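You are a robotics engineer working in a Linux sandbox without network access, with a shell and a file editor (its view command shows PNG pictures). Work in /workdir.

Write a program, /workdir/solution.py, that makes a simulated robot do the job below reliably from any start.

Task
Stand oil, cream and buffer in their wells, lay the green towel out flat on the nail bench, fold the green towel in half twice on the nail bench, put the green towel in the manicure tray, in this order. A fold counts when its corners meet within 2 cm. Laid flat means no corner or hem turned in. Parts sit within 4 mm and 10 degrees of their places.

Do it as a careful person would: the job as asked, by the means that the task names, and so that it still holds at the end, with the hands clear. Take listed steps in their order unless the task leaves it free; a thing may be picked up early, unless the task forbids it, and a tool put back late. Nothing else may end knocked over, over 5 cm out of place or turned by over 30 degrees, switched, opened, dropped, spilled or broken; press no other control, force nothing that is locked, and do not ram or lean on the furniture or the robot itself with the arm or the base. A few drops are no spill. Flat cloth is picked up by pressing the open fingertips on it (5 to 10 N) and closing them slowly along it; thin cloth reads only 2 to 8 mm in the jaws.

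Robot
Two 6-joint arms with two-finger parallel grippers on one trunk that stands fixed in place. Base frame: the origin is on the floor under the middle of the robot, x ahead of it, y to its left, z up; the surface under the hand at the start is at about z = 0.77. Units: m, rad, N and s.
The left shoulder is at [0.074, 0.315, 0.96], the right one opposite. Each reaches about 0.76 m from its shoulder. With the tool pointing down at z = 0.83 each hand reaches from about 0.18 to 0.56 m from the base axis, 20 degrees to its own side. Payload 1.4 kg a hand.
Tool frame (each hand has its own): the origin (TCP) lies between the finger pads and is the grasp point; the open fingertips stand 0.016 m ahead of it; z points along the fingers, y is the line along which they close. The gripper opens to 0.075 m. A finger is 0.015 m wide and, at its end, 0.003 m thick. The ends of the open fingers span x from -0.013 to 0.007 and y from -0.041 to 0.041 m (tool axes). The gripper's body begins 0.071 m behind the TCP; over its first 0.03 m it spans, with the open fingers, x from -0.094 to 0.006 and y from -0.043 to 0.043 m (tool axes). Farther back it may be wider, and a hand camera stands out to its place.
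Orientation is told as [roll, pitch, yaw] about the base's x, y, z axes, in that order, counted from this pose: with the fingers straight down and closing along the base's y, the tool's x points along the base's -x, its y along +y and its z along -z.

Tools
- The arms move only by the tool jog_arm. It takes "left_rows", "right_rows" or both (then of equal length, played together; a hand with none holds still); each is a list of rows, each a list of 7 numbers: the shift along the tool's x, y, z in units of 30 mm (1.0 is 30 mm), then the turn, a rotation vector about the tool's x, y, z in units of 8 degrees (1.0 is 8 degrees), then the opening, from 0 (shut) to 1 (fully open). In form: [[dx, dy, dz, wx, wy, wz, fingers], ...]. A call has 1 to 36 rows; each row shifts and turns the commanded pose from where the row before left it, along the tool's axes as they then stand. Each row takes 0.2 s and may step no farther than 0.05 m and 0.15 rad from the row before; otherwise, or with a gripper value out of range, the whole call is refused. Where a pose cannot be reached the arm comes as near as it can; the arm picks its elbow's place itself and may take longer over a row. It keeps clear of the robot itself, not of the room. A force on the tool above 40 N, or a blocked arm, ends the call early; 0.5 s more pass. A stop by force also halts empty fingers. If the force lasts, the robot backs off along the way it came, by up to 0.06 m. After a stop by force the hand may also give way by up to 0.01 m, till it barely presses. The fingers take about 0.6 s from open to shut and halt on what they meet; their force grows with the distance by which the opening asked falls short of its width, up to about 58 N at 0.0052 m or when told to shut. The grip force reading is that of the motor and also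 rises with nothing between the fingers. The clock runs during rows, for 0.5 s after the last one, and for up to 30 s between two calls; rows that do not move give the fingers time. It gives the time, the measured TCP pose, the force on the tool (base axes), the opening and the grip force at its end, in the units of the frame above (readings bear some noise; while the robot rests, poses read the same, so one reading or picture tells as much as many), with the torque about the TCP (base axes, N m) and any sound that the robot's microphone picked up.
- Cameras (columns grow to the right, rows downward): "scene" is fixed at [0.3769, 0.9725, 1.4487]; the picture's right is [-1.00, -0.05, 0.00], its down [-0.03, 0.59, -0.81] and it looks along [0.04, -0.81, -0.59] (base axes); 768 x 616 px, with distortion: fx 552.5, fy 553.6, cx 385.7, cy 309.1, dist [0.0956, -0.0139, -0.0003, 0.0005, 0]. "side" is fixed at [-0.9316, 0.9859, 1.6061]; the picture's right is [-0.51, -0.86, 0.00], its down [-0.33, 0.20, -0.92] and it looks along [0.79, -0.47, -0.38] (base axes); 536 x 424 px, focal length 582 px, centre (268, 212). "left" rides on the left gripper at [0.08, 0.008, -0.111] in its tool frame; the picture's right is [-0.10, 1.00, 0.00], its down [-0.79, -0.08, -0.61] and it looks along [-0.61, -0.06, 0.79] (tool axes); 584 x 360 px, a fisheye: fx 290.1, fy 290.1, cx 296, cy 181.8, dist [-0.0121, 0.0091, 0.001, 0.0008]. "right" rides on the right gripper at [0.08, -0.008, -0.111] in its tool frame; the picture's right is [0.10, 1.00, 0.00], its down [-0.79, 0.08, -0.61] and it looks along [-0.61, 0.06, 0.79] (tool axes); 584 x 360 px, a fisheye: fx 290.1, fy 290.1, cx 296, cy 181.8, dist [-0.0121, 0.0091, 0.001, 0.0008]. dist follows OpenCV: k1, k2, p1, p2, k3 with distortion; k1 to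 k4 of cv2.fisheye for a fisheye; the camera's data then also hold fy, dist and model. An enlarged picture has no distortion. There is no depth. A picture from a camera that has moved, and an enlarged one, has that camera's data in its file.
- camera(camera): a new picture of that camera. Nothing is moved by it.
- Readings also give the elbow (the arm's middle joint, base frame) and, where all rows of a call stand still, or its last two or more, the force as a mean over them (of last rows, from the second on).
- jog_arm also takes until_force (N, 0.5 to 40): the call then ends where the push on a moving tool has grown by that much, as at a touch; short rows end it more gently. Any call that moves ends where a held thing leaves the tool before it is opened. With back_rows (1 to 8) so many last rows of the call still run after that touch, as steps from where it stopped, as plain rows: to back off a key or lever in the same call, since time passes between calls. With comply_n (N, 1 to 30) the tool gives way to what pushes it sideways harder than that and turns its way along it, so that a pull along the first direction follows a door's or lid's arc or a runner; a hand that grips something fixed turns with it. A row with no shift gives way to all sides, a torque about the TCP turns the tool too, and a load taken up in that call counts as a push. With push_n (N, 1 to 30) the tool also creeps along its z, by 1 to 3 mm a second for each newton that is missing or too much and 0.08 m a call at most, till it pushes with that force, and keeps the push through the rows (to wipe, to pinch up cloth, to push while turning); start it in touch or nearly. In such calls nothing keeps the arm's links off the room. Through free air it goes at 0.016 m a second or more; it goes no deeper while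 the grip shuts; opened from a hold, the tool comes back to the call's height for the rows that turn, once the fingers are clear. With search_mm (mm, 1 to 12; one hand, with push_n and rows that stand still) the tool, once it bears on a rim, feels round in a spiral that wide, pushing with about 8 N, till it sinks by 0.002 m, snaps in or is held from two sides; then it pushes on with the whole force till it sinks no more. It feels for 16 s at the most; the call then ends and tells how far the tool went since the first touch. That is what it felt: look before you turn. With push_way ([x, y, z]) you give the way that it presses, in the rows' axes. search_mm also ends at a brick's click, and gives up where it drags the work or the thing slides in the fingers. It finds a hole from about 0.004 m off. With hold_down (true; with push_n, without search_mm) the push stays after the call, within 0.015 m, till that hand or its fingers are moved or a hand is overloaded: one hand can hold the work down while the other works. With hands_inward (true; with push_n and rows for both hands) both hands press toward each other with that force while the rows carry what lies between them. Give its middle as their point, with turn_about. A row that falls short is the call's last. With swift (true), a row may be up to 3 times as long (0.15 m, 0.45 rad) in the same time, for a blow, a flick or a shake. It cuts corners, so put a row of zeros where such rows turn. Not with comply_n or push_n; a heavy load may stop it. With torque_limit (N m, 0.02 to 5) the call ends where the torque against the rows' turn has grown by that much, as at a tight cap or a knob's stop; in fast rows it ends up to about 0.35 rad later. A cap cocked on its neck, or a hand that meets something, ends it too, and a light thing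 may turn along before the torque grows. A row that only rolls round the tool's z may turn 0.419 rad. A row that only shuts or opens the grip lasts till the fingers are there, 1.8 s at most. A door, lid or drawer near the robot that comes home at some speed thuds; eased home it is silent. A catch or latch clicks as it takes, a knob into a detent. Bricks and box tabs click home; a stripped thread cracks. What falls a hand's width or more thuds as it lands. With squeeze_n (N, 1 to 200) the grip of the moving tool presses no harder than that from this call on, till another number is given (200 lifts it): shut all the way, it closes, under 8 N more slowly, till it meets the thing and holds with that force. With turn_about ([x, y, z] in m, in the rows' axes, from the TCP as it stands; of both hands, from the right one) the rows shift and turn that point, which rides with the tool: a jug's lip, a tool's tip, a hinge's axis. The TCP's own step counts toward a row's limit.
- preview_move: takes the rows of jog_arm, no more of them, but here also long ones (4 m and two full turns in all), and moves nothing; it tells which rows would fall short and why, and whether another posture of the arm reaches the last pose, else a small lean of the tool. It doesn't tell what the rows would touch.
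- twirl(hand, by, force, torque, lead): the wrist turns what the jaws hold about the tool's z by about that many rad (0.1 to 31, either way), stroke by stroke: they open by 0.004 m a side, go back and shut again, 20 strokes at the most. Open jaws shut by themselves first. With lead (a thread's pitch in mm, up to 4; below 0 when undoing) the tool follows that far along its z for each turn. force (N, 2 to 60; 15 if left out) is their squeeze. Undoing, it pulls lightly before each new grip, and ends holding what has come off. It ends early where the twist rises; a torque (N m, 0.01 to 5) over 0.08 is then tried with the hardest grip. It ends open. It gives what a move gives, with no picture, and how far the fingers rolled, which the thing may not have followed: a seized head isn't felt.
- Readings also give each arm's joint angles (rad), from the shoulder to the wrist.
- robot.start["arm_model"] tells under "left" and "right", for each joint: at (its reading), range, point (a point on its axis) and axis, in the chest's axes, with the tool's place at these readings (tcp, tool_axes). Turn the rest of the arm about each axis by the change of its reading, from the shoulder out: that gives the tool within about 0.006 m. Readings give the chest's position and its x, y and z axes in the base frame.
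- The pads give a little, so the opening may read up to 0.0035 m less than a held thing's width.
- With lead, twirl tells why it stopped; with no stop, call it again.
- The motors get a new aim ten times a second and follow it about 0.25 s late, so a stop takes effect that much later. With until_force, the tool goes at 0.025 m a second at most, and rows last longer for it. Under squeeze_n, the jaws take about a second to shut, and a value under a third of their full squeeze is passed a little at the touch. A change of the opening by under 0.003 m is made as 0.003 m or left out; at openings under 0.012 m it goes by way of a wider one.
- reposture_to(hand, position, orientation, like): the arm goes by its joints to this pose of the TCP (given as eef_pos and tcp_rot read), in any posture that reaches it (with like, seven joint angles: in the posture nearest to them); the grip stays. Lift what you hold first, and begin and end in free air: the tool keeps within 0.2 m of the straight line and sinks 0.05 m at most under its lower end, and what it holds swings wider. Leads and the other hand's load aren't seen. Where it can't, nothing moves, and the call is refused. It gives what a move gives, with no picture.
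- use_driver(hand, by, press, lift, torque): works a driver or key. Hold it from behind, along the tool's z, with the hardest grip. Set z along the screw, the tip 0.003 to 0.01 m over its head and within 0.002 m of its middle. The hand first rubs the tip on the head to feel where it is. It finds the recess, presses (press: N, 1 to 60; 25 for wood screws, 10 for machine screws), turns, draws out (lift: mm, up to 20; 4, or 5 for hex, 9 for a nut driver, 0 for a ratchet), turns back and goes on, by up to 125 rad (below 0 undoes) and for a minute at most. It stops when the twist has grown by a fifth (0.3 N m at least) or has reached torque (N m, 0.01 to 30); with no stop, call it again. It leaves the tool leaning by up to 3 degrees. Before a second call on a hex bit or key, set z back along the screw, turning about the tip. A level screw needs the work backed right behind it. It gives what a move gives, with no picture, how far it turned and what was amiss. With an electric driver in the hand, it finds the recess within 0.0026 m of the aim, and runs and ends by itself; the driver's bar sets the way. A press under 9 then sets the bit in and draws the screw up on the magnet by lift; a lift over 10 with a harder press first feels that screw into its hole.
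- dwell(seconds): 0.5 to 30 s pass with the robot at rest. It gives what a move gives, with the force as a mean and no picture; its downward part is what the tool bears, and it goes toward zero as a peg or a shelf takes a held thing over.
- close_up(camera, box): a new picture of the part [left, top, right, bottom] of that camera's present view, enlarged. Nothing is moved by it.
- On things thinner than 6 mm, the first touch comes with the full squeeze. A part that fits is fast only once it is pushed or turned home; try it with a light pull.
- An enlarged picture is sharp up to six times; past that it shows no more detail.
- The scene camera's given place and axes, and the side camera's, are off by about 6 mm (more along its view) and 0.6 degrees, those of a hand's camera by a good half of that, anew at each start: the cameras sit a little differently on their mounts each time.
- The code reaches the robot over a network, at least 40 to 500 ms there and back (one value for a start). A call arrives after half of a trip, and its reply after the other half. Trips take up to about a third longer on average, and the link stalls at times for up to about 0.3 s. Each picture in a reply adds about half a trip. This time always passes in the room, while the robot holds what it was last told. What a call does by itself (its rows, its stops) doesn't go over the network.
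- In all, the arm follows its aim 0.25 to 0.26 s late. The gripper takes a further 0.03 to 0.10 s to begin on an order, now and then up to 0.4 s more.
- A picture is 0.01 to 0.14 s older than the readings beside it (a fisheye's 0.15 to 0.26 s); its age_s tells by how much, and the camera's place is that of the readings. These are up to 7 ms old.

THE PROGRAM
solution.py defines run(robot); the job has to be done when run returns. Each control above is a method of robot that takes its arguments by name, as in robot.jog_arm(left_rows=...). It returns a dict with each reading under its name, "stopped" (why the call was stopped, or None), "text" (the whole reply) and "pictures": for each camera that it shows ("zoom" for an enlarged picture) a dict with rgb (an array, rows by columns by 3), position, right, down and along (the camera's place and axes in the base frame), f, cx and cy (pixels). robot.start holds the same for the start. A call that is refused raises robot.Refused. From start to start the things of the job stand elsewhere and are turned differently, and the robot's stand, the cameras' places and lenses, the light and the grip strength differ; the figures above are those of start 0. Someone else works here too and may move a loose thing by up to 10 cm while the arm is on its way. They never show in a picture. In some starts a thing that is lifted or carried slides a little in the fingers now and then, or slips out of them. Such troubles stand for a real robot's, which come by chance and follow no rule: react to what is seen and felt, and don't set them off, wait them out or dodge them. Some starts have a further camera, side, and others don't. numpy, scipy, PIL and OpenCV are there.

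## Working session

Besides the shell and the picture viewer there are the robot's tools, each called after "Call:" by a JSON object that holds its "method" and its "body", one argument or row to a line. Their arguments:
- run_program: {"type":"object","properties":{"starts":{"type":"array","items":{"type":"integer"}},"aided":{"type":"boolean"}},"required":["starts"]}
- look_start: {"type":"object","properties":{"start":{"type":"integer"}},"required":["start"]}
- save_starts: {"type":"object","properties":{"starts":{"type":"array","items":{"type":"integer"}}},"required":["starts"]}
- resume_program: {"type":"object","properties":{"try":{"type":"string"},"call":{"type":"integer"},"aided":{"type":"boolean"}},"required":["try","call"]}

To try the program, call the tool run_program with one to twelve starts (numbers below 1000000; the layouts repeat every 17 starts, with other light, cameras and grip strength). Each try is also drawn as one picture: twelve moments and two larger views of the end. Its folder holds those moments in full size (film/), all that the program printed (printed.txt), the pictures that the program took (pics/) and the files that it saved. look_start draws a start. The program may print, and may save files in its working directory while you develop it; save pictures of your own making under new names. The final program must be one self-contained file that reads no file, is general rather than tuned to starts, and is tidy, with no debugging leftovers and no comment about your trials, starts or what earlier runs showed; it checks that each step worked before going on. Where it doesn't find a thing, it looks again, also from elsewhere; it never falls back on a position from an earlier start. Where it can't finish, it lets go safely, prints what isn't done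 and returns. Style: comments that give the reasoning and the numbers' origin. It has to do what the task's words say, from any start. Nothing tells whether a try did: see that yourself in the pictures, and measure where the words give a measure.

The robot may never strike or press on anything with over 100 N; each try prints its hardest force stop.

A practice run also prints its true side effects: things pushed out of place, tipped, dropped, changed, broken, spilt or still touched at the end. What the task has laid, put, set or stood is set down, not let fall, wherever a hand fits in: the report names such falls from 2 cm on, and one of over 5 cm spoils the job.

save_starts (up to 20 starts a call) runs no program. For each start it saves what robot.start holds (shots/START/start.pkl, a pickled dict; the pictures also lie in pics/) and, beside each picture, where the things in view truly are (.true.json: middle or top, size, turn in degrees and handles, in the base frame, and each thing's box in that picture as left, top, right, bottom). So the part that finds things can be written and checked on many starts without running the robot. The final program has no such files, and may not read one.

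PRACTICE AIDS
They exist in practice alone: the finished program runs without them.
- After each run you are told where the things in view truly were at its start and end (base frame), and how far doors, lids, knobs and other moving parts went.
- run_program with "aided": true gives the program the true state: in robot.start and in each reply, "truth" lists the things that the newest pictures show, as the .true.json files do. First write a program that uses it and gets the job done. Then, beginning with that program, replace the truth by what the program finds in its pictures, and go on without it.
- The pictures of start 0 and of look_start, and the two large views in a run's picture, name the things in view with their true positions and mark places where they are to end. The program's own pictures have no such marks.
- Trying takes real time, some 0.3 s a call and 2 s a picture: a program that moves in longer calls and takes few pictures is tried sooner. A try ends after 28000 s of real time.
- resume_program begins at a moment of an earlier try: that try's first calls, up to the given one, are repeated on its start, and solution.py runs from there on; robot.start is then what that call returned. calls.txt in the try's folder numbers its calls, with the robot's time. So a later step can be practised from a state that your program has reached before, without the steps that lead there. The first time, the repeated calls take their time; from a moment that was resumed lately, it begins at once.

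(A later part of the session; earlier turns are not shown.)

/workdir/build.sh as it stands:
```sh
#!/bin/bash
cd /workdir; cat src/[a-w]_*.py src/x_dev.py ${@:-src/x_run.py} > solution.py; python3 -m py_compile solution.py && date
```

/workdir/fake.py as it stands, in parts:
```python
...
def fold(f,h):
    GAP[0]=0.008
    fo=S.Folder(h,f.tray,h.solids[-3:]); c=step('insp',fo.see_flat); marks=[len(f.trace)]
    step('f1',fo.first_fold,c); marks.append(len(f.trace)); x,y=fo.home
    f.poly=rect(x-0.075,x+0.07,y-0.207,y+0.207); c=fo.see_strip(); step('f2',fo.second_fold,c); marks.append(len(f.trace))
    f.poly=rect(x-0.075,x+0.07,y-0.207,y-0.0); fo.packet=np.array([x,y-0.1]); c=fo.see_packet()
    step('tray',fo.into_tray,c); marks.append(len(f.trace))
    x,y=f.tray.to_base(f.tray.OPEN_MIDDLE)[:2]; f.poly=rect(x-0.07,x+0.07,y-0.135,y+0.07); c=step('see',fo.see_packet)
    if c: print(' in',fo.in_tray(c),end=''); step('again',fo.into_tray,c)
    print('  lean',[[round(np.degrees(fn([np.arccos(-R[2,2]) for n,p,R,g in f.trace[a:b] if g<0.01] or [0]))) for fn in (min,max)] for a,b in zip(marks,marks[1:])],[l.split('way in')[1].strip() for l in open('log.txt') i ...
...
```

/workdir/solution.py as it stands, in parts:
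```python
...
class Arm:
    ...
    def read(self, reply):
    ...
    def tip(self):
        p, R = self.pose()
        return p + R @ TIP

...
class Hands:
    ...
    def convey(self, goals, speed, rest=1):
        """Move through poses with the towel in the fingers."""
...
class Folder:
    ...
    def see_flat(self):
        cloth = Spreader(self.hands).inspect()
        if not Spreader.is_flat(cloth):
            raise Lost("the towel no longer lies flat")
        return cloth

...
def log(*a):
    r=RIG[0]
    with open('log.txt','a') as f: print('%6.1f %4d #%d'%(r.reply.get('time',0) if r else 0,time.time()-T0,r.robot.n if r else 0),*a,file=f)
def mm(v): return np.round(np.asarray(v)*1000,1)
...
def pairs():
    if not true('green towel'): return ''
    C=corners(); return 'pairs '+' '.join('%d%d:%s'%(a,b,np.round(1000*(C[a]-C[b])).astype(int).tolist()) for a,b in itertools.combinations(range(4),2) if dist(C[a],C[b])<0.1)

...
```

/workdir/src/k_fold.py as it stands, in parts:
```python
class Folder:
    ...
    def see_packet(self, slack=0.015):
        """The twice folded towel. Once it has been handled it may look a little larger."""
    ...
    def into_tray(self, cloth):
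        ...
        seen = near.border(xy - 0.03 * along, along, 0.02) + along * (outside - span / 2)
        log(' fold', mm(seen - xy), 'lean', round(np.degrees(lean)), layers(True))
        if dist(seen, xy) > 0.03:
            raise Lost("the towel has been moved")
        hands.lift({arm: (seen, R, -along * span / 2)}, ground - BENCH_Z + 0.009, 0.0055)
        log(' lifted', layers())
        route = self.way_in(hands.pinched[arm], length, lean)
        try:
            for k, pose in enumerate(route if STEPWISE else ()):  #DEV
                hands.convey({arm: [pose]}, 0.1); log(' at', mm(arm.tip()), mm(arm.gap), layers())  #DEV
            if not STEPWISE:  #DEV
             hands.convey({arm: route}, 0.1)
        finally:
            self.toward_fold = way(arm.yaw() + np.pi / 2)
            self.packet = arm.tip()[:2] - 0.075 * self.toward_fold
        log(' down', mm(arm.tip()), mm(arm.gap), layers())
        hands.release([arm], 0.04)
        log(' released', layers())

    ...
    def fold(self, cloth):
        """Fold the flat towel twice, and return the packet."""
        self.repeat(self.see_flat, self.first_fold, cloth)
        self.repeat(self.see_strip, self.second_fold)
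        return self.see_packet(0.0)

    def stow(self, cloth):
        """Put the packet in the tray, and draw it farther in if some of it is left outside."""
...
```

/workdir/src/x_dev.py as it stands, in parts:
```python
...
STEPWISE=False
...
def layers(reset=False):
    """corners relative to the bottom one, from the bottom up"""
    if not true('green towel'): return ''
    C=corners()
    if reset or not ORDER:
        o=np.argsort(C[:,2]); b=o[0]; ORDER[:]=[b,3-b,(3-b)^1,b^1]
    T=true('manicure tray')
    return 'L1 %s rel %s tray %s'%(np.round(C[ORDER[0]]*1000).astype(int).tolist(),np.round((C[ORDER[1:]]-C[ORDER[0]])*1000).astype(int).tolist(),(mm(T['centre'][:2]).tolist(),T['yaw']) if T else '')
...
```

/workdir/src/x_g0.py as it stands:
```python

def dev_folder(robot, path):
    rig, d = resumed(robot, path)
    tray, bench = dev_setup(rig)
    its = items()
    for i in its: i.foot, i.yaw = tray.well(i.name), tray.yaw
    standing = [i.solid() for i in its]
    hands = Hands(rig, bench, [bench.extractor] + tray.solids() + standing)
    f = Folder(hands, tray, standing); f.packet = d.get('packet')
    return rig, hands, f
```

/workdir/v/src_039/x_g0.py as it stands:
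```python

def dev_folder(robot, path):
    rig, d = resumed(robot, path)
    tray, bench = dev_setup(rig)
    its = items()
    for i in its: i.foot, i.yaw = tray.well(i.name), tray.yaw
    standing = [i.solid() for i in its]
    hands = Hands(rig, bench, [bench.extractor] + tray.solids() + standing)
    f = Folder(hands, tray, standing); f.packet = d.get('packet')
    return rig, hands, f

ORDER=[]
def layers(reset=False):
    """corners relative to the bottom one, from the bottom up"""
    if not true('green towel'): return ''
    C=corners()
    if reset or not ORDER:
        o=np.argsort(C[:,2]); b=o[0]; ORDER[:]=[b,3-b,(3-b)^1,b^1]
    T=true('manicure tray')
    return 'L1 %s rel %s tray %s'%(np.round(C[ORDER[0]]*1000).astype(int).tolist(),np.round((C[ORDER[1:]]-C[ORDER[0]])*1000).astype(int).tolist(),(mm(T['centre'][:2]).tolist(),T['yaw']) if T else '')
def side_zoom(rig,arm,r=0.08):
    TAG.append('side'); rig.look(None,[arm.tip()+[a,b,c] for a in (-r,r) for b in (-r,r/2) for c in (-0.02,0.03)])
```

```bash
cd /workdir && cat src/i_pinch.py src/h_cloth.py
```

```text
# ------------------------------------------------------------------------------------- handling the towel

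class Hands:
    """The moves that the work on the towel is made of. Places are those of the fingertips."""

    EMPTY = 0.0012      # shut on nothing the jaws read 0; each layer of towel adds 1.8 mm
    MOST_LEAN = 0.75    # rad: with the tips on the bench, more lean would bring the camera within 2 cm of it
    PRESS = 0.014       # the arm gives about 2 mm to a newton, so this much lag is the 5 to 10 N a pinch needs
    OPENING = 0.048     # the towel is too stiff to buckle between fingers much closer than this

    def __init__(self, rig, bench, solids):
        self.rig, self.bench, self.solids = rig, bench, solids
        self.holding = {}   # for each arm that holds the towel: how far from the corner it was pinched
        self.pressed, self.pinched = {}, {}     # for each arm: where its fingertips last pressed, and where they shut

    @staticmethod
    def pose(tip, R):
        return np.asarray(tip) - R @ TIP, R

    def travel(self, goals, height=0.94):
        if self.rig.travel(goals, height=height, rest=2):
            raise Lost("an arm was stopped on its way")

    def survey(self, places, z=CLOTH_Z, yaw=None, twice=False):
        """Look at a place on the bench with each of these arms, from 0.3 m above it.

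        A second picture, with the fingers shut, shows what the open ones hide.
        """
        goals = {}
        for arm, xy in places.items():
            arm.grip, goals[arm] = 1.0, arm.view_of(xy[:2], arm.outward(xy) if yaw is None else yaw)
        self.travel(goals)
        views = [self.rig.look(arm) for arm in goals]
        if twice:
            self.rig.fingers({arm: 0.17 for arm in goals})
            views += [self.rig.look(arm) for arm in goals]
        return Cloth(views, z)

    def overview(self):
        """The towel as the scene camera sees it, with the arms out of the way."""
        self.rig.park()
        return Cloth([self.rig.look(None, [self.bench.place(u, v) for u in (-0.05, 0.42) for v in (-0.6, 0.6)])])

    def footing(self, cloth, point, opening, yaw):
        """The place nearest to a point at which both fingertips stand 7 mm within the towel and the bench; or None."""
        around = point + Plan((-0.06, -0.06), (0.06, 0.06), 0.001).xy.reshape(-1, 2)
        for finger in (-1, 0, 1):
            xy = around + finger * way(yaw + np.pi / 2) * (opening / 2 + 0.002)
            around = around[np.minimum(cloth.plan.value(cloth.inside, xy), xy[:, 0] - self.bench.edge - 0.004) >= 0.007]
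            if not len(around):
                return None
        return around[np.argmin(np.linalg.norm(around - point, axis=1))]

    def is_clear(self, xy, R, opening):
        """Whether the hand has room with its fingertips on the bench at this place."""
        return clearance(hand_points(*self.pose(at(xy, BENCH_Z), R), opening), self.solids) > 0.004

    def grasp(self, arm, cloth, point, opening, chord):
        """A pinch as near to a point as may be, closing along a chord if it can."""
        options = []
        for turn in np.radians(np.arange(-60, 61, 15)):
            yaw = wrap(heading(chord) + np.pi / 2 + turn - arm.outward(point), np.pi) + arm.outward(point)
            xy = self.footing(cloth, point, opening, yaw)
            for lean in np.arange(0, self.MOST_LEAN, 0.025) if xy is not None else ():
                poses = [self.pose(at(xy + shift * unit(chord), BENCH_Z + h), aim(yaw, lean))
                         for shift in (0, opening / 2 + 0.01) for h in (-0.01, 0.1)]
                if min(arm.room(*pose) for pose in poses) > 0.02:
                    if self.is_clear(xy, aim(yaw, lean), opening):
                        options.append((dist(xy, point) + 0.02 * lean + 0.03 * abs(turn), xy, aim(yaw, lean)))
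                    break
        if not options:
            raise Lost("the %s hand finds no pinch there" % arm.name)
        return min(options, key=lambda option: option[0])[1:]

    def can_pinch(self, arm, cloth, corner, chord):
        """Whether an arm finds a pinch close to a corner."""
        try:
            return dist(self.grasp(arm, cloth, corner, self.OPENING, chord)[0], corner) < 0.06
        except Lost:
            return False

    def pinch(self, arm, cloth, corner, pointing, chord):
        """Pinch up a corner that points that way; the towel will be stretched from it along a chord."""
        for attempt in range(3):
            opening = self.OPENING + 0.01 * attempt
            xy, R = self.grasp(arm, cloth, corner, opening, chord)
            arm.grip = opening / 0.075
            self.travel({arm: self.pose(at(xy, BENCH_Z + 0.07), R)}, 0 if attempt else 0.92)
            near = Cloth([self.rig.look(arm)])
            seen = near.extreme(pointing, corner, 0.06)
            try:
                xy, R = self.grasp(arm, near, seen, opening, chord)
            except Lost:
                if dist(seen, corner) > 0.025:  # else it is only that the fingers hide too much from so near
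                    raise
            # The finger on the towel's side stays put and the other one sweeps the corner toward it.
            sweep = unit(R[:2, 1]) * np.dot(R[:2, 1], unit(chord)) * opening / 2
            log(' corner', arm.name, mm(seen), 'true off', mm(off_corner(seen)), 'pinch off', mm(xy - seen))
            if self.take({arm: (xy, R, sweep)}):
                self.holding[arm] = dist(xy + sweep, seen)
                return
        raise Lost("the towel does not come up in the fingers")

    def hover(self, places, opening, height=0.05):
        """Bring the open fingers over places, each given with the tool's axes."""
        for arm in places:
            arm.grip = opening / 0.075
        self.travel({arm: self.slanted(arm, at(xy, BENCH_Z + height), R) for arm, (xy, R) in places.items()}, 0.9)

    def lift(self, plans, height=0.003, least=EMPTY, press=PRESS):
        """Pinch up the towel where its top lies so high; the jaws have to read at least so much."""
        self.holding = dict.fromkeys(self.take(plans, press, BENCH_Z + height, 0.0015), 0.0)
        if min(arm.gap for arm in plans) < least:
            raise Lost("the towel does not come up in the fingers")

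    def take(self, plans, press=PRESS, z=CLOTH_Z, within=0.003):
        """Press the open fingertips on the towel, shut them slowly and lift a little. Returns the arms that hold it.

        plans gives for each arm the place, the tool's axes, and how far the hand moves while it shuts.
        """
        rig = self.rig
        poses = lambda height: {arm: self.pose(at(xy, z + height), R) for arm, (xy, R, _) in plans.items()}
        rig.move(poses(0.015), speed=0.12)
        rig.settle(poses(0.015), within, 2)
        self.press(poses(0), press)
        self.pressed = {arm: arm.tip()[:2] for arm in plans}
        for a in plans: log(' press', a.name, mm(a.tip() - at(plans[a][0], BENCH_Z)), a.force, 'lean %.0f yaw %.0f open %.0f' % (np.degrees(a.lean()), np.degrees(a.yaw()), a.gap * 1000))
        # Rows that only shut the fingers wait for them by themselves; after rows that also move, they need time.
        waits = 3 if any(np.any(sweep) for _, _, sweep in plans.values()) else 1
        commands, grips, shares = {}, {}, np.r_[np.linspace(0.1, 0.8, 8), np.ones(waits)]
        for arm, (_, _, sweep) in plans.items():
            p, R = arm.pose()
            step = arm.solve(p + at(sweep, -0.001), R) - arm.q
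            commands[arm] = [arm.command + step * t for t in shares]
            grips[arm] = arm.grip * (1 - shares)
        stopped = rig.play(commands, grips)
        for _ in range(3):
            stopped = stopped and rig.fingers({arm: 0.0 for arm in plans})
        self.pinched = {arm: arm.tip()[:2] for arm in plans}
        for a in plans: log(' shut', a.name, mm(a.tip() - at(plans[a][0], BENCH_Z)), mm(a.gap), snap(rig, 'shut', a))
        shut = {arm: self.pose(arm.tip(), R) for arm, (_, R, _) in plans.items()}
        rig.move({arm: rig.raised(arm, p, R, p[2] + 0.025) for arm, (p, R) in shut.items()}, speed=0.1)
        log(' took', [(a.name, mm(a.gap)) for a in plans], tw())
        return [arm for arm in plans if arm.gap > self.EMPTY]

    def press(self, poses, lag):
        """Go down until each tool trails its command by this much, wherever the surface turns out to be."""
        paths = {arm: [arm.solve(p + [0, 0, z], R) for z in np.linspace(0.011, -lag, 6)] for arm, (p, R) in poses.items()}
        self.rig.follow(paths, free=False)
        depth = {arm: lag for arm in poses}
        for _ in range(3):
            more = {}
            for arm, (p, R) in poses.items():
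                missing = lag - (arm.pose()[0][2] - (p[2] - depth[arm]))
                if missing > 0.003:
                    step = arm.solve(p - [0, 0, depth[arm] + missing], R) - arm.solve(p - [0, 0, depth[arm]], R)
                    more[arm], depth[arm] = [arm.command + step] * 2, depth[arm] + missing
            if not more or self.rig.play(more):
                return

    def carry(self, routes, speed=0.2, rest=1):
        """Move the fingertips through places, each given with the yaw wanted there (None: the arm's own line)."""
        goals = {}
        for arm, route in routes.items():
            goals[arm], p0, yaw0, lean0 = [], arm.tip(), arm.yaw(), arm.lean()
            for leg, (p1, yaw1) in enumerate(route):
                yaw1 = yaw0 + wrap((arm.outward(p1) if yaw1 is None else yaw1) - yaw0)
                for t in np.linspace(0, 1, 7)[1:]:
                    tip = p0 + t * (np.asarray(p1) - p0)
                    R = arm.tool_at(tip, yaw0 + t * (yaw1 - yaw0), lean0 * (1 - t) * (leg == 0))
                    goals[arm].append(self.pose(tip, R))
                p0, yaw0 = np.asarray(p1), yaw1
        self.convey(goals, speed, rest)

    def convey(self, goals, speed, rest=1):
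        """Move through poses with the towel in the fingers."""
        for _ in range(3):
            stopped = self.rig.move(goals, speed=speed, rest=rest)
            if any(arm.gap < self.EMPTY for arm in self.holding):
                raise Lost("the towel slipped from the fingers")
            if not stopped:
                return
            if self.rig.reply["stopped"]:
                break
            # A row that falls short at the end of a joint's range ends the call, but the rest of the way is still open.
            passed = min(np.argmin([dist(arm.pose()[0], p) for p, _ in poses]) for arm, poses in goals.items())
            goals = {arm: poses[min(passed + 1, len(poses) - 1):] for arm, poses in goals.items()}
        raise Lost("a move with the towel was stopped")

    def steady(self, arm, tips, yaw):
        """The most upright axes with which the fingertips reach all these places, so that what they hold is not tilted."""
        return aim(yaw, self.least_lean(arm, [(tip, yaw, 0.0) for tip in tips]))

    @staticmethod
    def tilted(yaw, lean, tilt):
        """Tool axes that are leant, and then tilted toward the side of the left finger."""
        return rot_z(yaw) @ rot_x(tilt) @ aim(0, lean)

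    def least_lean(self, arm, stops):
        """The least lean that does for all these places of the fingertips, each with its yaw and tilt."""
        for lean in np.arange(0, self.MOST_LEAN, 0.025):
            if min(arm.room(*self.pose(tip, self.tilted(yaw, lean, tilt))) for tip, yaw, tilt in stops) > 0.02:
                return lean
        raise Lost("a place is out of the %s arm's reach" % arm.name)

    def slanted(self, arm, tip, R, least=0.0):
        """The tool's pose with the fingertips at a place, tilted outward from these axes as little as the arm needs."""
        for tilt in np.arange(least, 1.2, 0.02):
            pose = self.pose(tip, rot_y(-tilt) @ R)
            if arm.room(*pose) > 0.02:
                return pose
        raise Lost("a place is out of the %s arm's reach" % arm.name)

    def stretched(self, span, stations, speed=0.15, rest=1):
        """Carry the towel through places (u, h) with the hands side by side, so far apart."""
        # Beyond 0.17 m from the bench's middle a hand would meet the extractor or the tray; within 0.11 m, its fellow.
        self.carry({arm: [(self.bench.place(u, arm.side * np.clip(span / 2, 0.11, 0.17), h), 0.0) for u, h in stations]
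                    for arm in self.rig.arms}, speed, rest)

    def curtain(self, span, stations, speed, rest=1):
        """Likewise with the fingers closing across the hem that they hold, and both hands tilted outward alike."""
        arms, stations = self.rig.arms, np.array(stations)
        goals = {arm: [] for arm in arms}
        for s in np.arange(0, len(stations) - 0.99, 0.25):
            u, h = (np.interp(s, np.arange(len(stations)), values) for values in stations.T)
            for tilt in np.arange(0, 1.4, 0.02):
                poses = {arm: self.pose(self.bench.place(u, arm.side * span / 2, h),
                                        rot_y(-tilt) @ aim(-arm.side * np.pi / 2)) for arm in arms}
                if min(arm.room(*poses[arm]) for arm in arms) > 0.03:
                    break
            else:
                raise Lost("a place is out of the arms' reach")
            for arm in arms:
                goals[arm].append(poses[arm])
        self.convey(goals, speed, rest)

    def release(self, arms, opening=0.026, toward=None, away=(0, 0, 0)):
        """Open the fingers, draw them away and lift them clear.

        A hand for which toward has a direction moves that way as it opens, so that its other finger stays put.
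        """
        rig, commands, grips = self.rig, {}, {}
        for arm in arms:
            p, R = arm.pose()
            side = np.sign(np.dot(R[:, 1], toward[arm])) if toward else 0
            step = arm.solve(p + side * R[:, 1] * opening / 2, R) - arm.q
            commands[arm] = arm.lead([arm.q + step * t for t in np.linspace(0, 1, 6)[1:]])
            grips[arm] = np.linspace(0, opening / 0.075, 6)[1:]
            self.holding.pop(arm, None)
        if rig.play(commands, grips):
            rig.fingers({arm: opening / 0.075 for arm in arms})
        if any(away): log(' open', tw(), snap(rig, 'open', arms[0]))
        poses = {arm: (arm.pose()[0] + away, arm.pose()[1]) for arm in arms}
        rig.move({arm: [(p, R), rig.raised(arm, p, R, p[2] + 0.07)] for arm, (p, R) in poses.items()}, speed=0.15)

    def put_down(self):
        """Lower whatever is still held onto the bench and let go: where it is, if that is low and over the bench."""
        arms = [arm for arm in self.rig.arms if arm.grip < 0.1]
        held = [arm for arm in arms if arm.gap > self.EMPTY]
        self.holding = {}
        try:
            if any(arm.tip()[2] > BENCH_Z + 0.1 or arm.tip()[0] < self.bench.edge for arm in held):
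                if len(held) == 1:
                    self.rig.park(self.rig.other(held[0]))
                # Drawn inward first, what hangs over the bench's edge is pulled up onto it.
                self.carry({arm: [(self.bench.place(u, 0.12 * arm.side, h), None) for u, h in ((0.15, 0.3), (0.2, 0.025))]
                            for arm in held})
            elif held:
                self.rig.move({arm: self.pose(at(arm.tip(), BENCH_Z + 0.025), arm.pose()[1]) for arm in held}, speed=0.1)
        except Lost:
            pass    # it is being let go anyway
        if arms:
            self.release(arms, 0.04)


# -------------------------------------------------------------------------------------- seeing the towel

LONG, SHORT = 0.40, 0.27    # the towel's sides, measured in pictures of it lying flat
CLOTH_Z = BENCH_Z + 0.003   # the top of one layer


def greenness(view):
    """Above zero on the towel. Its green exceeds its red by 6 to 25 %; on wood, white and grey it does not."""
    r, g, b = np.moveaxis(blurred(view.rgb, 0.8), -1, 0)
    return np.minimum((g - r) / (g + r + 20), (g - b) / (g + b + 20) + 0.02) - 0.02


def left_of(v):
    return np.stack([-np.asarray(v)[..., 1], np.asarray(v)[..., 0]], -1)


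def turn_between(a, b):
    """The angle by which the direction b lies to the left of a."""
    return np.arctan2(np.sum(left_of(a) * b, -1), np.sum(np.asarray(a) * b, -1))


class Cloth:
    """The towel's outline from above, as far as some pictures show it."""

    plan = Plan((0.12, -0.72), (0.9, 0.66), 0.0015)
    PITCH = 0.002   # the spacing of the points on the rim

    def __init__(self, views, z=CLOTH_Z):
        # Each spot is taken from the nearest camera that sees it.
        nearest, green = np.full(self.plan.shape, np.inf), np.full(self.plan.shape, np.nan)
        for view in views:
            image = self.plan.draw(view, np.where(view.hidden(), np.float32("nan"), greenness(view)), z, np.nan)
            away = np.where(np.isnan(image), np.inf, np.linalg.norm(self.plan.xy - view.p[:2], axis=-1))
            green, nearest = np.where(away < nearest, image, green), np.minimum(away, nearest)
        self.views, self.z = views, z
        self.unseen = ndimage.binary_dilation(np.isnan(green), iterations=2)
        green = ndimage.binary_opening(green > 0, iterations=1)
        # A finger may cut the towel in two in the picture, so pieces count as one across narrow hidden strips.
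        near = ndimage.distance_transform_edt(~green) < 0.03 / self.plan.step
        labels, count = ndimage.label(green | (near & self.unseen))
        sizes = np.bincount(labels[green], minlength=count + 1)
        self.mask = ndimage.binary_fill_holes(green & (labels == np.argmax(sizes)))
        self.area = self.mask.sum() * self.plan.step ** 2
        self.inside = ndimage.distance_transform_edt(self.mask) * self.plan.step
        bare = ndimage.binary_dilation(~self.mask & ~self.unseen, iterations=2)
        self.outline = self.plan.xy[self.mask & bare & (self.inside < 1.1 * self.plan.step)]

    def extreme(self, direction, near=None, within=1.0):
        """The outline's farthest point in a direction, of those within some distance of a place."""
        points = self.outline
        if near is not None:
            points = points[np.linalg.norm(points - near, axis=1) < within]
        if len(points) < 20:
            raise Lost("the towel is not where it was expected")
        reach = points @ unit(direction)
        return points[reach > reach.max() - 0.001].mean(0)

    def border(self, xy, direction, band):
        """Where the towel ends on a line from a place on it, from the outline within a band on either side of it."""
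        along, aside = ((self.outline - xy) @ np.c_[direction, left_of(direction)]).T
        ends = along[(abs(aside) < band) & (along > 0.012)]
        if len(ends) < 5:
            raise Lost("the towel is not where it was expected")
        return xy + direction * np.median(ends)

    def centre(self, xy, direction, band):
        """The middle between the towel's two borders on a line."""
        return (self.border(xy, direction, band) + self.border(xy, -direction, band)) / 2

    def rectangle(self):
        """The corners of the least rectangle round the towel: near left, near right, far right, far left."""
        if len(self.outline) < 20:
            raise Lost("the towel is not in sight")
        box = cv2.boxPoints(cv2.minAreaRect((self.outline * 1000).astype(np.float32))) / 1000
        box = box[np.argsort([heading(c - box.mean(0)) for c in box])]
        return np.roll(box, -np.argmax(box @ [-1, 1]), axis=0)

    def box_corner(self, about, outward, ahead):
        """Where the towel ends in two directions at right angles, close to a corner that lies about there."""
        about = self.extreme(outward + ahead, about, 0.04)
        own = (self.outline - about) @ np.c_[outward, ahead]
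        return about + np.percentile(own[np.linalg.norm(own, axis=1) < 0.045], 93, axis=0) @ [outward, ahead]

    def notch(self, outward, ahead):
        """How far two layers' corners are apart along ahead, where each sticks out one way and leaves a notch."""
        out, up = ((self.plan.xy[self.mask] - self.extreme(outward + ahead)) @ np.c_[outward, ahead]).T
        # How far ahead the towel reaches on each line across its end: the nearer layer's corner makes a step in that.
        lines = out[abs(up) < 0.03].max() - np.arange(0.003, 0.024, 0.001)
        reach = np.array([up[abs(out - line) < 0.001].max() for line in lines])
        return (reach[5:] - reach[:-5]).max()

    def rims(self):
        """The stretches of the outline that are in plain sight, as evenly spaced points with the towel on their left."""
        unsure = ndimage.binary_dilation(self.unseen, iterations=1)
        for contour in cv2.findContours(self.mask.astype(np.uint8), cv2.RETR_EXTERNAL, cv2.CHAIN_APPROX_NONE)[0]:
            cells = contour[:, 0, ::-1]
            seen = ~unsure[tuple(cells.T)]
            # A rim that is seen all round is gone round twice, so that no corner falls on its ends.
            order = np.tile(np.arange(len(cells)), 2) if seen.all() else np.roll(np.arange(len(cells)), -np.argmin(seen))
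            labels, count = ndimage.label(seen[order])
            for label in range(1, count + 1):
                points = ndimage.gaussian_filter1d(self.plan.place(cells[order[labels == label]]), 1.0, axis=0)
                marks = np.r_[0, np.cumsum(np.linalg.norm(np.diff(points, axis=0), axis=1))]
                steps = np.arange(0, marks[-1], self.PITCH)
                yield np.c_[np.interp(steps, marks, points[:, 0]), np.interp(steps, marks, points[:, 1])]

    @staticmethod
    def bends(rim, reach):
        """How far a rim turns left at each point, between its stretches from 6 mm to so many points either side."""
        k = np.arange(reach, len(rim) - reach)
        turns = np.zeros(len(rim))
        turns[k] = turn_between(rim[k - 3] - rim[k - reach], rim[k + reach] - rim[k + 3])
        return turns

    def free_corners(self):
        """The corners that lie free, with straight hems at about a right angle: place, way it points, and both rims."""
        found = []
        for rim in self.rims():
            sharp, wide = self.bends(rim, 7), self.bends(rim, 22)
            for k in np.flatnonzero((sharp == ndimage.maximum_filter1d(sharp, 21)) & (abs(wide - np.pi / 2) < 0.4)):
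                legs = rim[k::-1], rim[k:]
                bulge = max(abs((leg[3:23] - leg[3]) @ left_of(unit(leg[22] - leg[3]))).max() for leg in legs)
                if sharp[k] > 0.8 and bulge < 0.004:
                    found.append((rim[k], -unit(sum(unit(leg[22] - leg[3]) for leg in legs)), legs))
        return found

    def line_strength(self, start, direction):
        """How plainly a hem's shadow runs on across the towel from a place, within 15 degrees of a direction."""
        best = 0.0
        for view in self.views:
            shade = np.where(view.hidden(), np.float32("nan"), np.log(blurred(view.rgb, 0.7).sum(-1) + 30))
            for turn in np.radians(np.arange(-15, 16, 3)):
                along = way(heading(direction) + turn)
                xy = start + np.arange(0.012, 0.055, 0.002)[:, None, None] * along \
                    + np.arange(-0.008, 0.0081, 0.001)[:, None] * left_of(along)
                strip = sample(shade, view.project(np.dstack([xy, np.full(xy.shape[:2], self.z + 0.004)])), np.nan)
                strip = strip[np.isfinite(strip).all(1) & (self.plan.value(self.mask, xy) > 0.5).all(1)]
                if len(strip) > 6:
                    best = max(best, abs(np.median(strip[:, 3:] - strip[:, :-3], axis=0)).max())
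        return best

    def uncovered(self, leg, sign, length):
        """Whether the hem that a rim starts along lies on top for so far; sign is 1 if the towel is on its left.

        Where two flaps cross, the outline has a notch, and the upper one's hem is seen to run on.
        """
        leg = leg[:int(length / self.PITCH)]
        turns = sign * self.bends(leg, 10)
        events = np.flatnonzero((abs(turns) > 0.45) & (abs(turns) == ndimage.maximum_filter1d(abs(turns), 15)))
        if not len(events):
            return True
        k = events[0]
        if turns[k] > 0:
            return k * self.PITCH > 0.6 * length
        own, other = (self.line_strength(leg[k], leg[k + 2 * s] - leg[k + 10 * s]) for s in (-1, 1))
        log('  notch', mm(leg[k]), 'own %.3f other %.3f' % (own, other))
        return own > other

    def hem_toward(self, grip):
        """A free corner whose long hem runs to a hand that holds its other end, with the way it points; or None."""
        options = []
        for corner, pointing, legs in self.free_corners():
            length = dist(corner, grip)
            for leg, sign in zip(legs, (-1, 1)):
                # A short hem is 0.27 m at the most, and the diagonal lies 0.6 rad or more off both hems.
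                turn = abs(turn_between(leg[22] - leg[3], grip - corner))
                if 0.28 < length < LONG and turn < 0.4 and self.uncovered(leg, sign, length - 0.1):
                    log('  hem?', mm(corner), mm(length), 'turn %.2f' % turn)
                    options.append((turn, corner, pointing))
        return min(options, key=lambda option: option[0])[1:] if options else None
```

```bash
cd /workdir && cat src/g_items.py
```

```text
# ------------------------------------------------------------------------------------ oil, cream and buffer

def tint(view, colours):
    """An image that is above zero on these colours. Thresholds lie halfway to the tray's nearest other colour."""
    r, g, b = np.moveaxis(blurred(view.rgb, 0.8) + 8, -1, 0)
    images = {"pink": lambda: np.minimum((r - g) / (r + g) - 0.08, 1.5 * (b - g) / (b + g) + 0.02),
              "teal": lambda: 0.6 * (np.minimum(b, g) - r) / (np.minimum(b, g) + r) - 0.12,
              "amber": lambda: np.minimum((r - 1.55 * g) / (r + g + 60), (g - b) / (g + b) - 0.1),
              "white": lambda: np.minimum((b - r) / (b + r) + 0.14, 0.12 - abs(r - g) / (r + g))}
    image = np.max([images[colour]() for colour in colours.split()], 0)
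    return np.where(view.hidden(surely=True), np.nan, 2 * np.clip(image, -0.3, 0.3)).astype(np.float32)


def prism(radius, low, high, sides=32):
    angles = (np.arange(sides) + 0.5) * 2 * np.pi / sides
    return np.array([at(radius * way(a), z) for a in angles for z in (low, high)])


def outline(view, points):
    """Places 2 mm apart on the outline of a convex shape, and the way into the shape at each, in the picture."""
    uv = view.project(points)
    hull = cv2.convexHull(uv.astype(np.float32), returnPoints=False)[:, 0]
    places, inward = [], []
    for i, j in zip(hull, np.roll(hull, -1)):
        count = max(int(dist(points[i], points[j]) / 0.002), 1)
        places.extend(points[i] + ((np.arange(count) + 0.5) / count)[:, None] * (points[j] - points[i]))
        inward.extend([way(heading(uv[j] - uv[i]) + np.pi / 2)] * count)
    return np.array(places), np.array(inward)


class Item:
    """A thing that goes into a well. Its parts are convex shapes of known colours, measured in enlarged pictures."""

    def __init__(self, name, width, height, hold, shows, parts, square=False):
        self.name, self.width, self.height, self.parts, self.square = name, width, height, parts, square
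        self.shows = shows  # the least share of its outline that has its colours when it stands upright in its well
        self.hold = hold    # height of the TCP over the foot: the fingertips stay 5 mm or more above the well's rim
        self.foot, self.yaw = None, 0.0
        self.share = 0  #DEV

    def solid(self):
        if self.square:
            return Solid(self.foot, self.foot[2] + self.height, [self.width / 2] * 2, self.yaw)
        return Solid(self.foot, self.foot[2] + self.height, radius=self.width / 2)

    def search(self, views, tray, bench):
        """The foot at which the parts cover most of their colours: in the tray, or on the bench round it."""
        xy = Plan((bench.edge, tray.p[1] - 0.26), (bench.edge + 0.32, tray.p[1] + 0.26), 0.004).xy.reshape(-1, 2)
        feet = np.c_[xy, tray.level(xy)][np.isfinite(tray.level(xy))]
        cover = 1.0
        for view, (colours, shape) in itertools.product(views, self.parts):
            # The colour has to fill the outline, and must end at it; a thing in front only weakens the first test.
            middle, image = shape.mean(0), np.clip(np.nan_to_num(tint(view, colours)) * 10, 0, 1)
            spokes = outline(view, tray.p + shape)[0][::3] - tray.p - middle
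            core, inside, outside = (
                sample(image, view.project(feet[:, None] + middle + points)).mean(1)
                for points in (spokes / 2, spokes - 0.002 * unit(spokes), spokes + 0.004 * unit(spokes)))
            cover = cover * np.maximum(core / 2 + inside - 1.5 * outside, 0.05)
        return feet[np.argmax(cover)]

    def fit(self, views, foot, axes, loose=False, sunk=0.0):
        """Move the shape till its outline fits the pictures. Returns its foot, its axes and the share that fits.

        It stays upright on its level unless it is loose, as in the fingers; so much of it may be sunk in a well.
        """
        pairs = [(k, view, tint(view, colours), np.maximum(shape, [-1, -1, sunk]))
                 for k, view in enumerate(views) for colours, shape in self.parts]
        # How far it may be off in shift and turn. Blur and shade also swell each outline a little, and shift it up,
        # down and in depth; sideways they act alike on both edges, so that direction is the one to trust.
        sizes = np.r_[0.01, 0.01, 0.004 * loose, [0.01 * loose] * 2, 0.3 * self.square,
                      [0.0007 * loose, 0.002 * loose] * len(views), [0.0002] * len(pairs)]
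        x = np.zeros(len(sizes))
        placed = lambda x: (foot + (x * sizes)[:3], rot_vec((x * sizes)[3:6]) @ axes)
        for reach in (6, 4, 2, 1.2):    # mm
            p, R = placed(x)
            matches = []
            for k, view, image, shape in pairs:
                pixel = 1000 * dist(view.p, p) / view.f[0]
                places, inward = outline(view, p + shape @ R.T)
                edge, weight = match_edges(image, view.project(places), inward, max(reach / pixel, 2))
                matches.append((k, view, (places - p) @ R, edge, inward * pixel, weight))
            weights, scale = np.concatenate([match[-1] for match in matches]), 0.25 * reach + 0.1

            def misses(x):
                (p, R), (shifts, swells) = placed(x), np.split((x * sizes)[6:], [2 * len(views)])
                return np.concatenate([
                    np.sum((view.project(p + shifts[2 * k] * UP + shifts[2 * k + 1] * unit(p - view.p) + own @ R.T) - edge)
                           * inward, 1) - 1000 * swell for (k, view, own, edge, inward, _), swell in zip(matches, swells)])

            robust = lambda r: np.sign(r) * scale * np.sqrt(np.log1p((r / scale) ** 2))
            x = least_squares(lambda x: np.r_[weights * robust(misses(x)), x], x, max_nfev=15).x
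        self.swell = (x * sizes)[6:]  #DEV
        return placed(x) + (np.mean((weights > 0.3) & (abs(misses(x)) < 0.8)),)

    def cover(self, views, foot, axes, sunk):
        """The share of its least visible part that shows the part's colours, in the picture that shows it best."""
        shares = np.zeros((len(self.parts), len(views)))
        for (i, (colours, shape)), (k, view) in itertools.product(enumerate(self.parts), enumerate(views)):
            mask = np.zeros(view.rgb.shape[:2], np.uint8)
            uv = view.project(foot + np.maximum(shape, [-1, -1, sunk]) @ axes.T)
            cv2.fillConvexPoly(mask, cv2.convexHull(uv.astype(np.int32)), 1)
            shares[i, k] = np.sum(tint(view, colours)[mask > 0] > 0) / max(mask.sum(), 1)
        return shares.max(1).min()

    def locate(self, views, tray, bench, near=None):
        """Find the item standing upright in some pictures, near a place or anywhere. Returns whether it was found."""
        guesses = [(near, 0.0)] if near is not None else [(tray.well(self.name), Tray.DEPTH), (None, 0.0)]
        yaws = self.yaw + np.radians([0, 30, 60] if self.square else [0])
        for guess, sunk in guesses:
            guess = self.search(views, tray, bench) if guess is None else guess
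            # The item's colours cover half of its outline or more; those of an empty well a fifth at the most.
            if self.cover(views, guess, rot_z(self.yaw), sunk) < 0.25:
                continue
            fits = [self.fit(views, guess, rot_z(yaw), sunk=sunk) for yaw in yaws]
            foot, axes, share = max(fits, key=lambda fit: fit[2])
            self.share = share, self.cover(views, foot, axes, sunk)  #DEV
            # A well leaves it less than a millimetre, so what fits farther off than the cameras err is not in it.
            placed = dist(foot, guess) < 0.006 and share > 0.15 if sunk else share > 0.24
            if placed and self.cover(views, foot, axes, sunk) > (self.shows if sunk else 0.35):
                self.foot, self.yaw = (guess if sunk else foot), heading(axes[:, 0])
                return True
        return False


def items():
    return [Item("oil", 0.030, 0.082, 0.038, 0.3, [("amber", prism(0.015, 0.001, 0.047)),
                                                   ("white", prism(0.0063, 0.066, 0.08, 12))]),
            Item("cream", 0.047, 0.046, 0.037, 0.52, [("teal", prism(0.0228, 0.035, 0.0457)),
                                                      ("white teal", prism(0.023, 0.0015, 0.0455))]),
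            Item("buffer", 0.025, 0.090, 0.05, 0.6, [("pink", prism(0.0172, 0.0003, 0.0897, 4))], square=True)]


class Stander:
    """Stands the items in their wells, with the left hand."""

    SPARE = 0.024   # how much wider than an item the fingers are opened

    def __init__(self, rig, tray, bench):
        self.rig, self.arm, self.tray, self.bench, self.items = rig, rig.left, tray, bench, items()

    def seated(self, item):
        return dist(item.foot, self.tray.well(item.name)) < 0.004

    def survey(self):
        """Find the tray and the items. One may hide another, so the scene camera and the hand's work together."""
        missing = self.items
        for dy, yaw in ((0.0, 0.0), (-0.1, 0.7), (0.1, -0.5)):
            self.tray, view = track_tray(self.rig, self.tray)
            views = [view]
            try:
                self.rig.travel({self.arm: self.arm.view_of(self.tray.p[:2] + [-0.03, dy], yaw)}, rest=2)
                views.append(self.look(self.arm))
            except Lost:
                pass    # out of reach: the scene camera has to do alone
            missing = [item for item in missing if not item.locate(views, self.tray, self.bench)]
            log('survey', [(i.name, np.round(i.share, 2), off_item(i)) for i in self.items])
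            if not missing:
                return
        raise Trouble("the %s is nowhere to be seen standing" % missing[0].name)

    def look(self, arm, at_points=None):
        """A picture whose camera is placed by the tray's edges in it, which is finer than the arm's readings."""
        view = self.rig.look(arm, at_points)
        fitted = copy.copy(view)
        count = search_camera(fitted, self.tray, 0.02 if arm else 0.004, 0.004)[0]
        log('  look', arm and arm.name, count, mm(view.on_level(fitted.project(self.tray.p), Tray.TOP) - self.tray.p))
        return fitted if count >= 40 else view

    @staticmethod
    def pose(item, foot, yaw, lean, back=0.0):
        """The tool's pose on an item, or drawn back from it along a line from which the camera sees all of it."""
        return foot + item.hold * UP - back * aim(yaw, lean / 2)[:, 2], aim(yaw, lean)

    def plan(self, item):
        """The lean, the yaws for taking and setting, and the lift, that keep the hand clearest of the other items."""
        arm, well = self.arm, self.tray.well(item.name)
        others = [other.solid() for other in self.items if other is not item]
        options = []
        for lean in np.radians(np.arange(0, 56, 5)):
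            ends = []
            for foot, faces in ((item.foot, item.yaw), (well, self.tray.yaw)):
                yaws = wrap(faces + np.arange(4) * np.pi / 2) if item.square else np.radians(np.arange(-70, 71, 10))
                found = []
                for yaw in yaws:
                    poses = [self.pose(item, foot, yaw, lean, back) for back in (0, 0.03, 0.09)]
                    if min(arm.room(*pose) for pose in poses) > 0.02:
                        clear = min(clearance(hand_points(*pose, item.width + self.SPARE), others) for pose in poses)
                        # More than 18 mm of room gains nothing; then the straighter wrist wins.
                        found.append((min(clear, 0.018) - 0.004 * abs(wrap(yaw - arm.outward(foot))), yaw))
                ends.append(max(found, default=(-1.0, 0.0)))
            options.append((min(ends)[0] + 0.2 * max(ends)[0] - 0.006 * lean, lean, ends[0][1], ends[1][1]))
        score, lean, take, put = max(options)
        if score < 0:
            raise Lost("the hand has no room round the %s" % item.name)
        # Carried low, a thing that slips has not far to fall; 2 cm over the rims it clears them even if it slides.
        for lift in Tray.DEPTH + np.array([0.02, 0.035, 0.05, 0.07, 0.09]):
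            stops = [(item.foot + t * (well - item.foot) + lift * UP, take + t * (put - take)) for t in np.linspace(0, 1, 12)]
            points = [np.vstack([hand_points(*self.pose(item, foot, yaw, lean), item.width), foot + prism(0.6 * item.width, 0, 0)])
                      for foot, yaw in stops[1:-1]]
            if clearance(np.vstack(points), others) > 0.01:
                break
        log('plan', item.name, 'score', mm(score), np.round(np.degrees([lean, take, put])), 'lift', mm(lift))
        return lean, take, put, lift

    def hold_at(self, foot, axes):
        """Note where the item in the fingers is, in the tool's axes."""
        p, R = self.arm.pose()
        self.held = R.T @ (foot - p), R.T @ axes

    def held_place(self):
        p, R = self.arm.pose()
        return p + R @ self.held[0], R @ self.held[1]

    def holding(self, foot, yaw):
        """The tool's pose that brings the held item upright to this place."""
        R = rot_z(yaw) @ self.held[1].T
        return foot - R @ self.held[0], R

    def stand(self, item):
        """One attempt at bringing an item from where it stands into its well."""
        rig, arm = self.rig, self.arm
        lean, take, put, lift = self.plan(item)
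        foot, well = item.foot, self.tray.well(item.name)
        pose = lambda back=0.0: {arm: self.pose(item, foot, take, lean, back)}
        arm.grip = min((item.width + self.SPARE) / 0.075, 1.0)
        rig.travel(pose(0.09), rest=2)
        # Someone may have moved it while the arm was on its way.
        if not any(item.locate([rig.look(*eye)], self.tray, self.bench, foot) and dist(item.foot, foot) < 0.006
                   for eye in ((arm,), (None, self.tray.box(0.07, 0.1)))):
            raise Lost("the %s is not where it was" % item.name)
        log(' again', np.round(item.share, 2), mm(item.foot - foot), off_item(item))
        rig.move(pose(0.02), speed=0.12)
        rig.settle(pose(), 0.002)
        rig.fingers({arm: 0.0}, squeeze_n=40)
        try:
            # The fingers centre the item between them; across them it stays where it stood.
            p, R = arm.pose()
            self.hold_at(foot + R[:, 1] * np.dot(p - item.hold * UP - foot, R[:, 1]), rot_z(take))
            self.taken = self.held[1]
            self.check(item)
            stopped = any(rig.move({arm: self.holding(place + lift * UP, yaw)}, speed=0.1)
                          for place, yaw in ((foot, take), (well, put)))
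            self.check(item)
            if stopped or not self.insert(item, put):
                # On the rim it would topple, so it goes back to where it stood.
                rig.move({arm: [self.holding(at(self.held_place()[0], well[2] + lift), put),
                                self.holding(foot + lift * UP, take), self.holding(foot, take)]}, speed=0.1)
        finally:
            rig.fingers({arm: min((item.width + self.SPARE) / 0.075, 1.0)}, rows=3, squeeze_n=200)
            p, R = arm.pose()
            rig.move({arm: (p - 0.09 * aim(arm.yaw(), lean / 2)[:, 2], R)}, speed=0.1)

    def check(self, item):
        if abs(self.arm.gap - item.width) > 0.006:
            raise Lost("the %s is not in the fingers" % item.name)

    def sight(self, item):
        """See where the held item is: the hand's camera fixes it across the fingers, the scene camera along them."""
        views = [self.look(self.arm), self.look(None, self.tray.box(0.01, 0.08))]
        foot, axes, share, cover = None, None, 0.0, 0.0
        for slide in (0, 0.008, 0.016):     # if it does not fit well, it may have slid down between the fingers
            fit = item.fit(views, self.held_place()[0] - slide * UP, self.arm.pose()[1] @ self.taken, loose=True)
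            # The well's own edges can pass for the item's outline, but they do not have its colours.
            if foot is None or fit[2] > share + 0.05 and item.cover(views, *fit[:2], 0.0) > 0.9 * cover:
                (foot, axes, share), cover = fit, item.cover(views, *fit[:2], 0.0)
            if share > (0.45 if item.square else 0.28):
                break
        log(' sight', round(share, 2), slide, 'moved', mm(foot - self.held_place()[0]), np.round(np.degrees(vec_of(axes @ self.held_place()[1].T)), 1), 'at', mm(foot - self.tray.well(item.name)), 'true', true_foot(item) is not None and mm(true_foot(item) - foot), keep_sight(item, views, *self.held_place(), self.tray))
        if share > 0.15:
            self.hold_at(foot, axes)

    def line_up(self, goal):
        """Bring the held foot just above a place, on the arc by which the shoulder alone would lower it there."""
        arm = self.arm
        for _ in range(14):
            foot, J = self.held_place()[0], arm.chain.jacobian(arm.q + arm.offset)[:, :3]
            levers = J[:3] + np.cross(J[3:].T, foot - arm.pose()[0]).T
            steps = np.linalg.solve(levers, goal - foot)
            # Turret and elbow set where the arc meets the rim's level; the shoulder only keeps 4 mm above it.
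            across = np.linalg.norm(levers - np.outer(levers[:, 1], levers[2] / levers[2, 1]), axis=0)
            steps[1] += 0.004 / levers[2, 1]
            far = abs(steps) * [across[0], abs(levers[2, 1]), across[2]] > [0.0003, 0.002, 0.0004]
            if not far.any():
                break
            self.rig.inch(arm, np.r_[far * (0.5 * steps + 0.15 * arm.PLAY[:3] * np.sign(steps)), 0, 0, 0])
        log('  lined', _, mm(steps * [across[0], abs(levers[2, 1]), across[2]]))

    def depth(self):
        return Tray.TOP - self.held_place()[0][2]

    def lower(self, item, depth):
        """Inch the held item down till it is so deep in the well, or goes no farther."""
        stalls = 0
        while self.depth() < depth and stalls < 2:
            before = self.depth()
            self.rig.inch(self.arm, np.array([0, 0.011, 0, 0, 0, 0]))
            self.check(item)
            # Well above the rim, a stall is more likely the joint's friction than a touch.
            stalls += (1 if before > -0.002 else 0.5) * (self.depth() < before + 0.001)

    def insert(self, item, yaw):
        """Lower the held item into its well, which leaves it less than a millimetre all round."""
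        rig, arm, well = self.rig, self.arm, self.tray.well(item.name)
        # Should it land on the rim, it is lifted and tried a millimetre aside. Sliding would drag the tray along.
        for attempt, aside in enumerate([(0, 0), (0, 0), (1, 0), (-1, 0), (0, 0), (0, 1), (0, -1), (2, 0), (-2, 0)]):
            if attempt in (0, 1, 4):
                self.sight(item)
            if attempt == 0 or np.linalg.norm(vec_of(self.held_place()[1] @ rot_z(-yaw))) > 0.035:
                rig.settle({arm: self.holding(well + (Tray.DEPTH + 0.006) * UP, yaw)}, 0.0012, 3)
            self.line_up(well + at(0.001 * np.array(aside), Tray.DEPTH - 0.0005))
            self.lower(item, 0.004)
            log(' probe', aside, mm(self.held_place()[0] - well), np.round(np.degrees(vec_of(self.held_place()[1] @ rot_z(-yaw))), 1), arm.force)
            p, R = arm.pose()
            if self.depth() > 0.004:
                rig.move({arm: (p - (Tray.DEPTH - self.depth()) * UP, R)}, speed=0.03, free=False)
                log(' bottom', mm(self.held_place()[0] - well), arm.force)
                self.lower(item, Tray.DEPTH + 0.03)
                log(' felt', mm(self.held_place()[0] - well), arm.force)
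                if abs(self.depth() - Tray.DEPTH) < 0.008:
                    return True
                if self.depth() > Tray.DEPTH:
                    # It sits higher in the fingers than it seemed, so what has stopped it may be only the rim.
                    self.hold_at(at(self.held_place()[0], Tray.TOP), self.held_place()[1])
            rig.move({arm: (at(p, arm.pose()[0][2] + self.depth() + 0.006), R)}, speed=0.05)
        return False

    def run(self):
        self.survey()
        for item in self.items:
            for _ in range(5):
                if self.seated(item):
                    break
                try:
                    self.stand(item)
                except Lost as lost:
                    print("Trying again, as", lost)
                self.survey()
            if not self.seated(item):
                raise Trouble("the %s does not stand in its well" % item.name)
```

```bash
cd /workdir && python3 - <<'E'
import re
s=open('fake.py').read()
s=s.replace("fo.packet=np.array([x,y-0.1]); c=fo.see_packet()","fo.packet=np.array([x,y-0.1]); fo.toward_fold=np.array([0,1.]); c=fo.see_packet()")
open('fake.py','w').write(s)
s=open('src/k_fold.py').read()
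s=s.replace("""            for k, pose in enumerate(route if STEPWISE else ()):  #DEV
                hands.convey({arm: [pose]}, 0.1); log(' at', mm(arm.tip()), mm(arm.gap), layers())  #DEV
            if not STEPWISE:  #DEV
             hands.convey({arm: route}, 0.1)
""","""            for k, pose in enumerate(route[:-1] if STEPWISE else ()):  #DEV
                hands.convey({arm: [pose]}, 0.1); log(' at', mm(arm.tip()), mm(arm.gap), layers()); route = route[1:]  #DEV
            hands.convey({arm: route}, 0.1)
""")
open('src/k_fold.py','w').write(s)
E
./build.sh && python3 undef.py solution.py; (time python3 fake.py fold 0 1 10 15) 2>&1 | tail -30
```

```text
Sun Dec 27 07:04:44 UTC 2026
attr? bench __dict__ 2312
attr? bench __dict__ 2318
attr? bench __dict__ 2322
start 0 in False   again Lost("a place is out of the left arm's reach") [('into_tray', 2098), ('least_lean', 1645)]
  lean [[0, 24], [14, 48], [14, 30]] ['lean 0.12 [0.22 0.3 ] 16.0 69.7']  ext (17, 'r', [0.13, -0.36, 0.03])  time 112
start 1 in True  lean [[0, 24], [14, 48], [9, 26]] ['lean 0.12 [0.15 0.3 ] 16.2 69.7', 'lean 0.15 [0.15 0.3 ] 16.2 66.8']  ext (17, 'r', [0.13, -0.24, 0.06])  tray (8, 'l', [0.18, 0.54, 0.02])  items (3, 'l', [0.17, 0.53, 0.02])  time 124
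start 10 in True  lean [[0, 34], [28, 52], [26, 35]] ['lean 0.45 [0.45 0.3 ] 16.2 69.7', 'lean 0.03 [0.02 0.3 ] 16.2 66.7']  tray (7, 'l', [0.12, 0.44, 0.02])  time 123
start 15 in True  lean [[0, 15], [14, 48], [2, 24]] ['lean 0.00 [0.  0.3] 16.2 69.7', 'lean 0.00 [0.  0.3] 16.2 66.7']  ext (16, 'r', [0.13, -0.19, 0.03])  tray (8, 'l', [0.12, 0.44, 0.02])  time 115

real	0m11.244s
user	0m10.557s
sys	0m0.838s
```

```bash
cd /workdir && cp -r src v/src_040 && cat > src/x_g2.py <<'E'

TMAX=880
@guarded
def run(robot):
    global STEPWISE
    STEPWISE=True
    rig, hands, f = dev_folder(robot, '/workdir/runs/038_start52/ck_flat0.pkl')
    cloth = f.fold(f.see_flat())
    f.stow(cloth)
    log('final', layers(), pairs())
E
./build.sh src/x_g0.py src/x_g2.py && python3 undef.py solution.py; ls runs | tail -8; sed -n 225,235p runs/038_start52/calls.txt; head -20 src/x_g1.py
```

```text
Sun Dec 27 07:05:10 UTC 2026
attr? bench __dict__ 2312
attr? bench __dict__ 2318
attr? bench __dict__ 2322
037_start32
037_start44
038_start51
038_start52
038_start57
038_start61
038_start64
039_start52
225 383.2 s jog_arm
226 383.3 s camera
227 383.4 s camera
228 384.7 s jog_arm
229 384.8 s camera
230 384.9 s camera
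231 391.9 s jog_arm
232 392.1 s camera
233 392.5 s camera
234 394.0 s jog_arm
235 395.0 s jog_arm

def unpinch(hands, arms):
    rig = hands.rig
    poses = {arm: hands.pose(at(hands.pinched[arm], BENCH_Z + 0.003), arm.pose()[1]) for arm in arms}
    hands.press(poses, 0.011)
    rig.fingers({arm: hands.OPENING / 0.075 for arm in arms}, rows=6)
    for arm in arms: hands.holding.pop(arm, None)

def pinch_cycles(f, cloth, offsets):
    hands, rig = f.hands, f.rig
    middle, along, _, _ = f.axes(cloth); ahead = -left_of(along); places = {}
    for arm in rig.arms:
        xy = middle + arm.side * along * (LONG / 2 - f.INSET)
        places[arm] = xy, hands.steady(arm, [at(xy, BENCH_Z + h) for h in (-0.01, 0.03)], heading(-arm.side * along) + f.SKEW)
    for k, off in enumerate(offsets):
        if k == 0: hands.hover(places, hands.OPENING)
        else: rig.move({arm: hands.pose(at(xy, BENCH_Z + 0.05), R) for arm, (xy, R) in places.items()}, speed=0.12, rest=2)
        for arm, (xy, R) in places.items():
            near = Cloth([rig.look(arm)]); centre = near.centre(xy, ahead, 0.018)
            C = corners(); ends = C[np.argsort(C[:, 1] * arm.side)[2:], :2]
```

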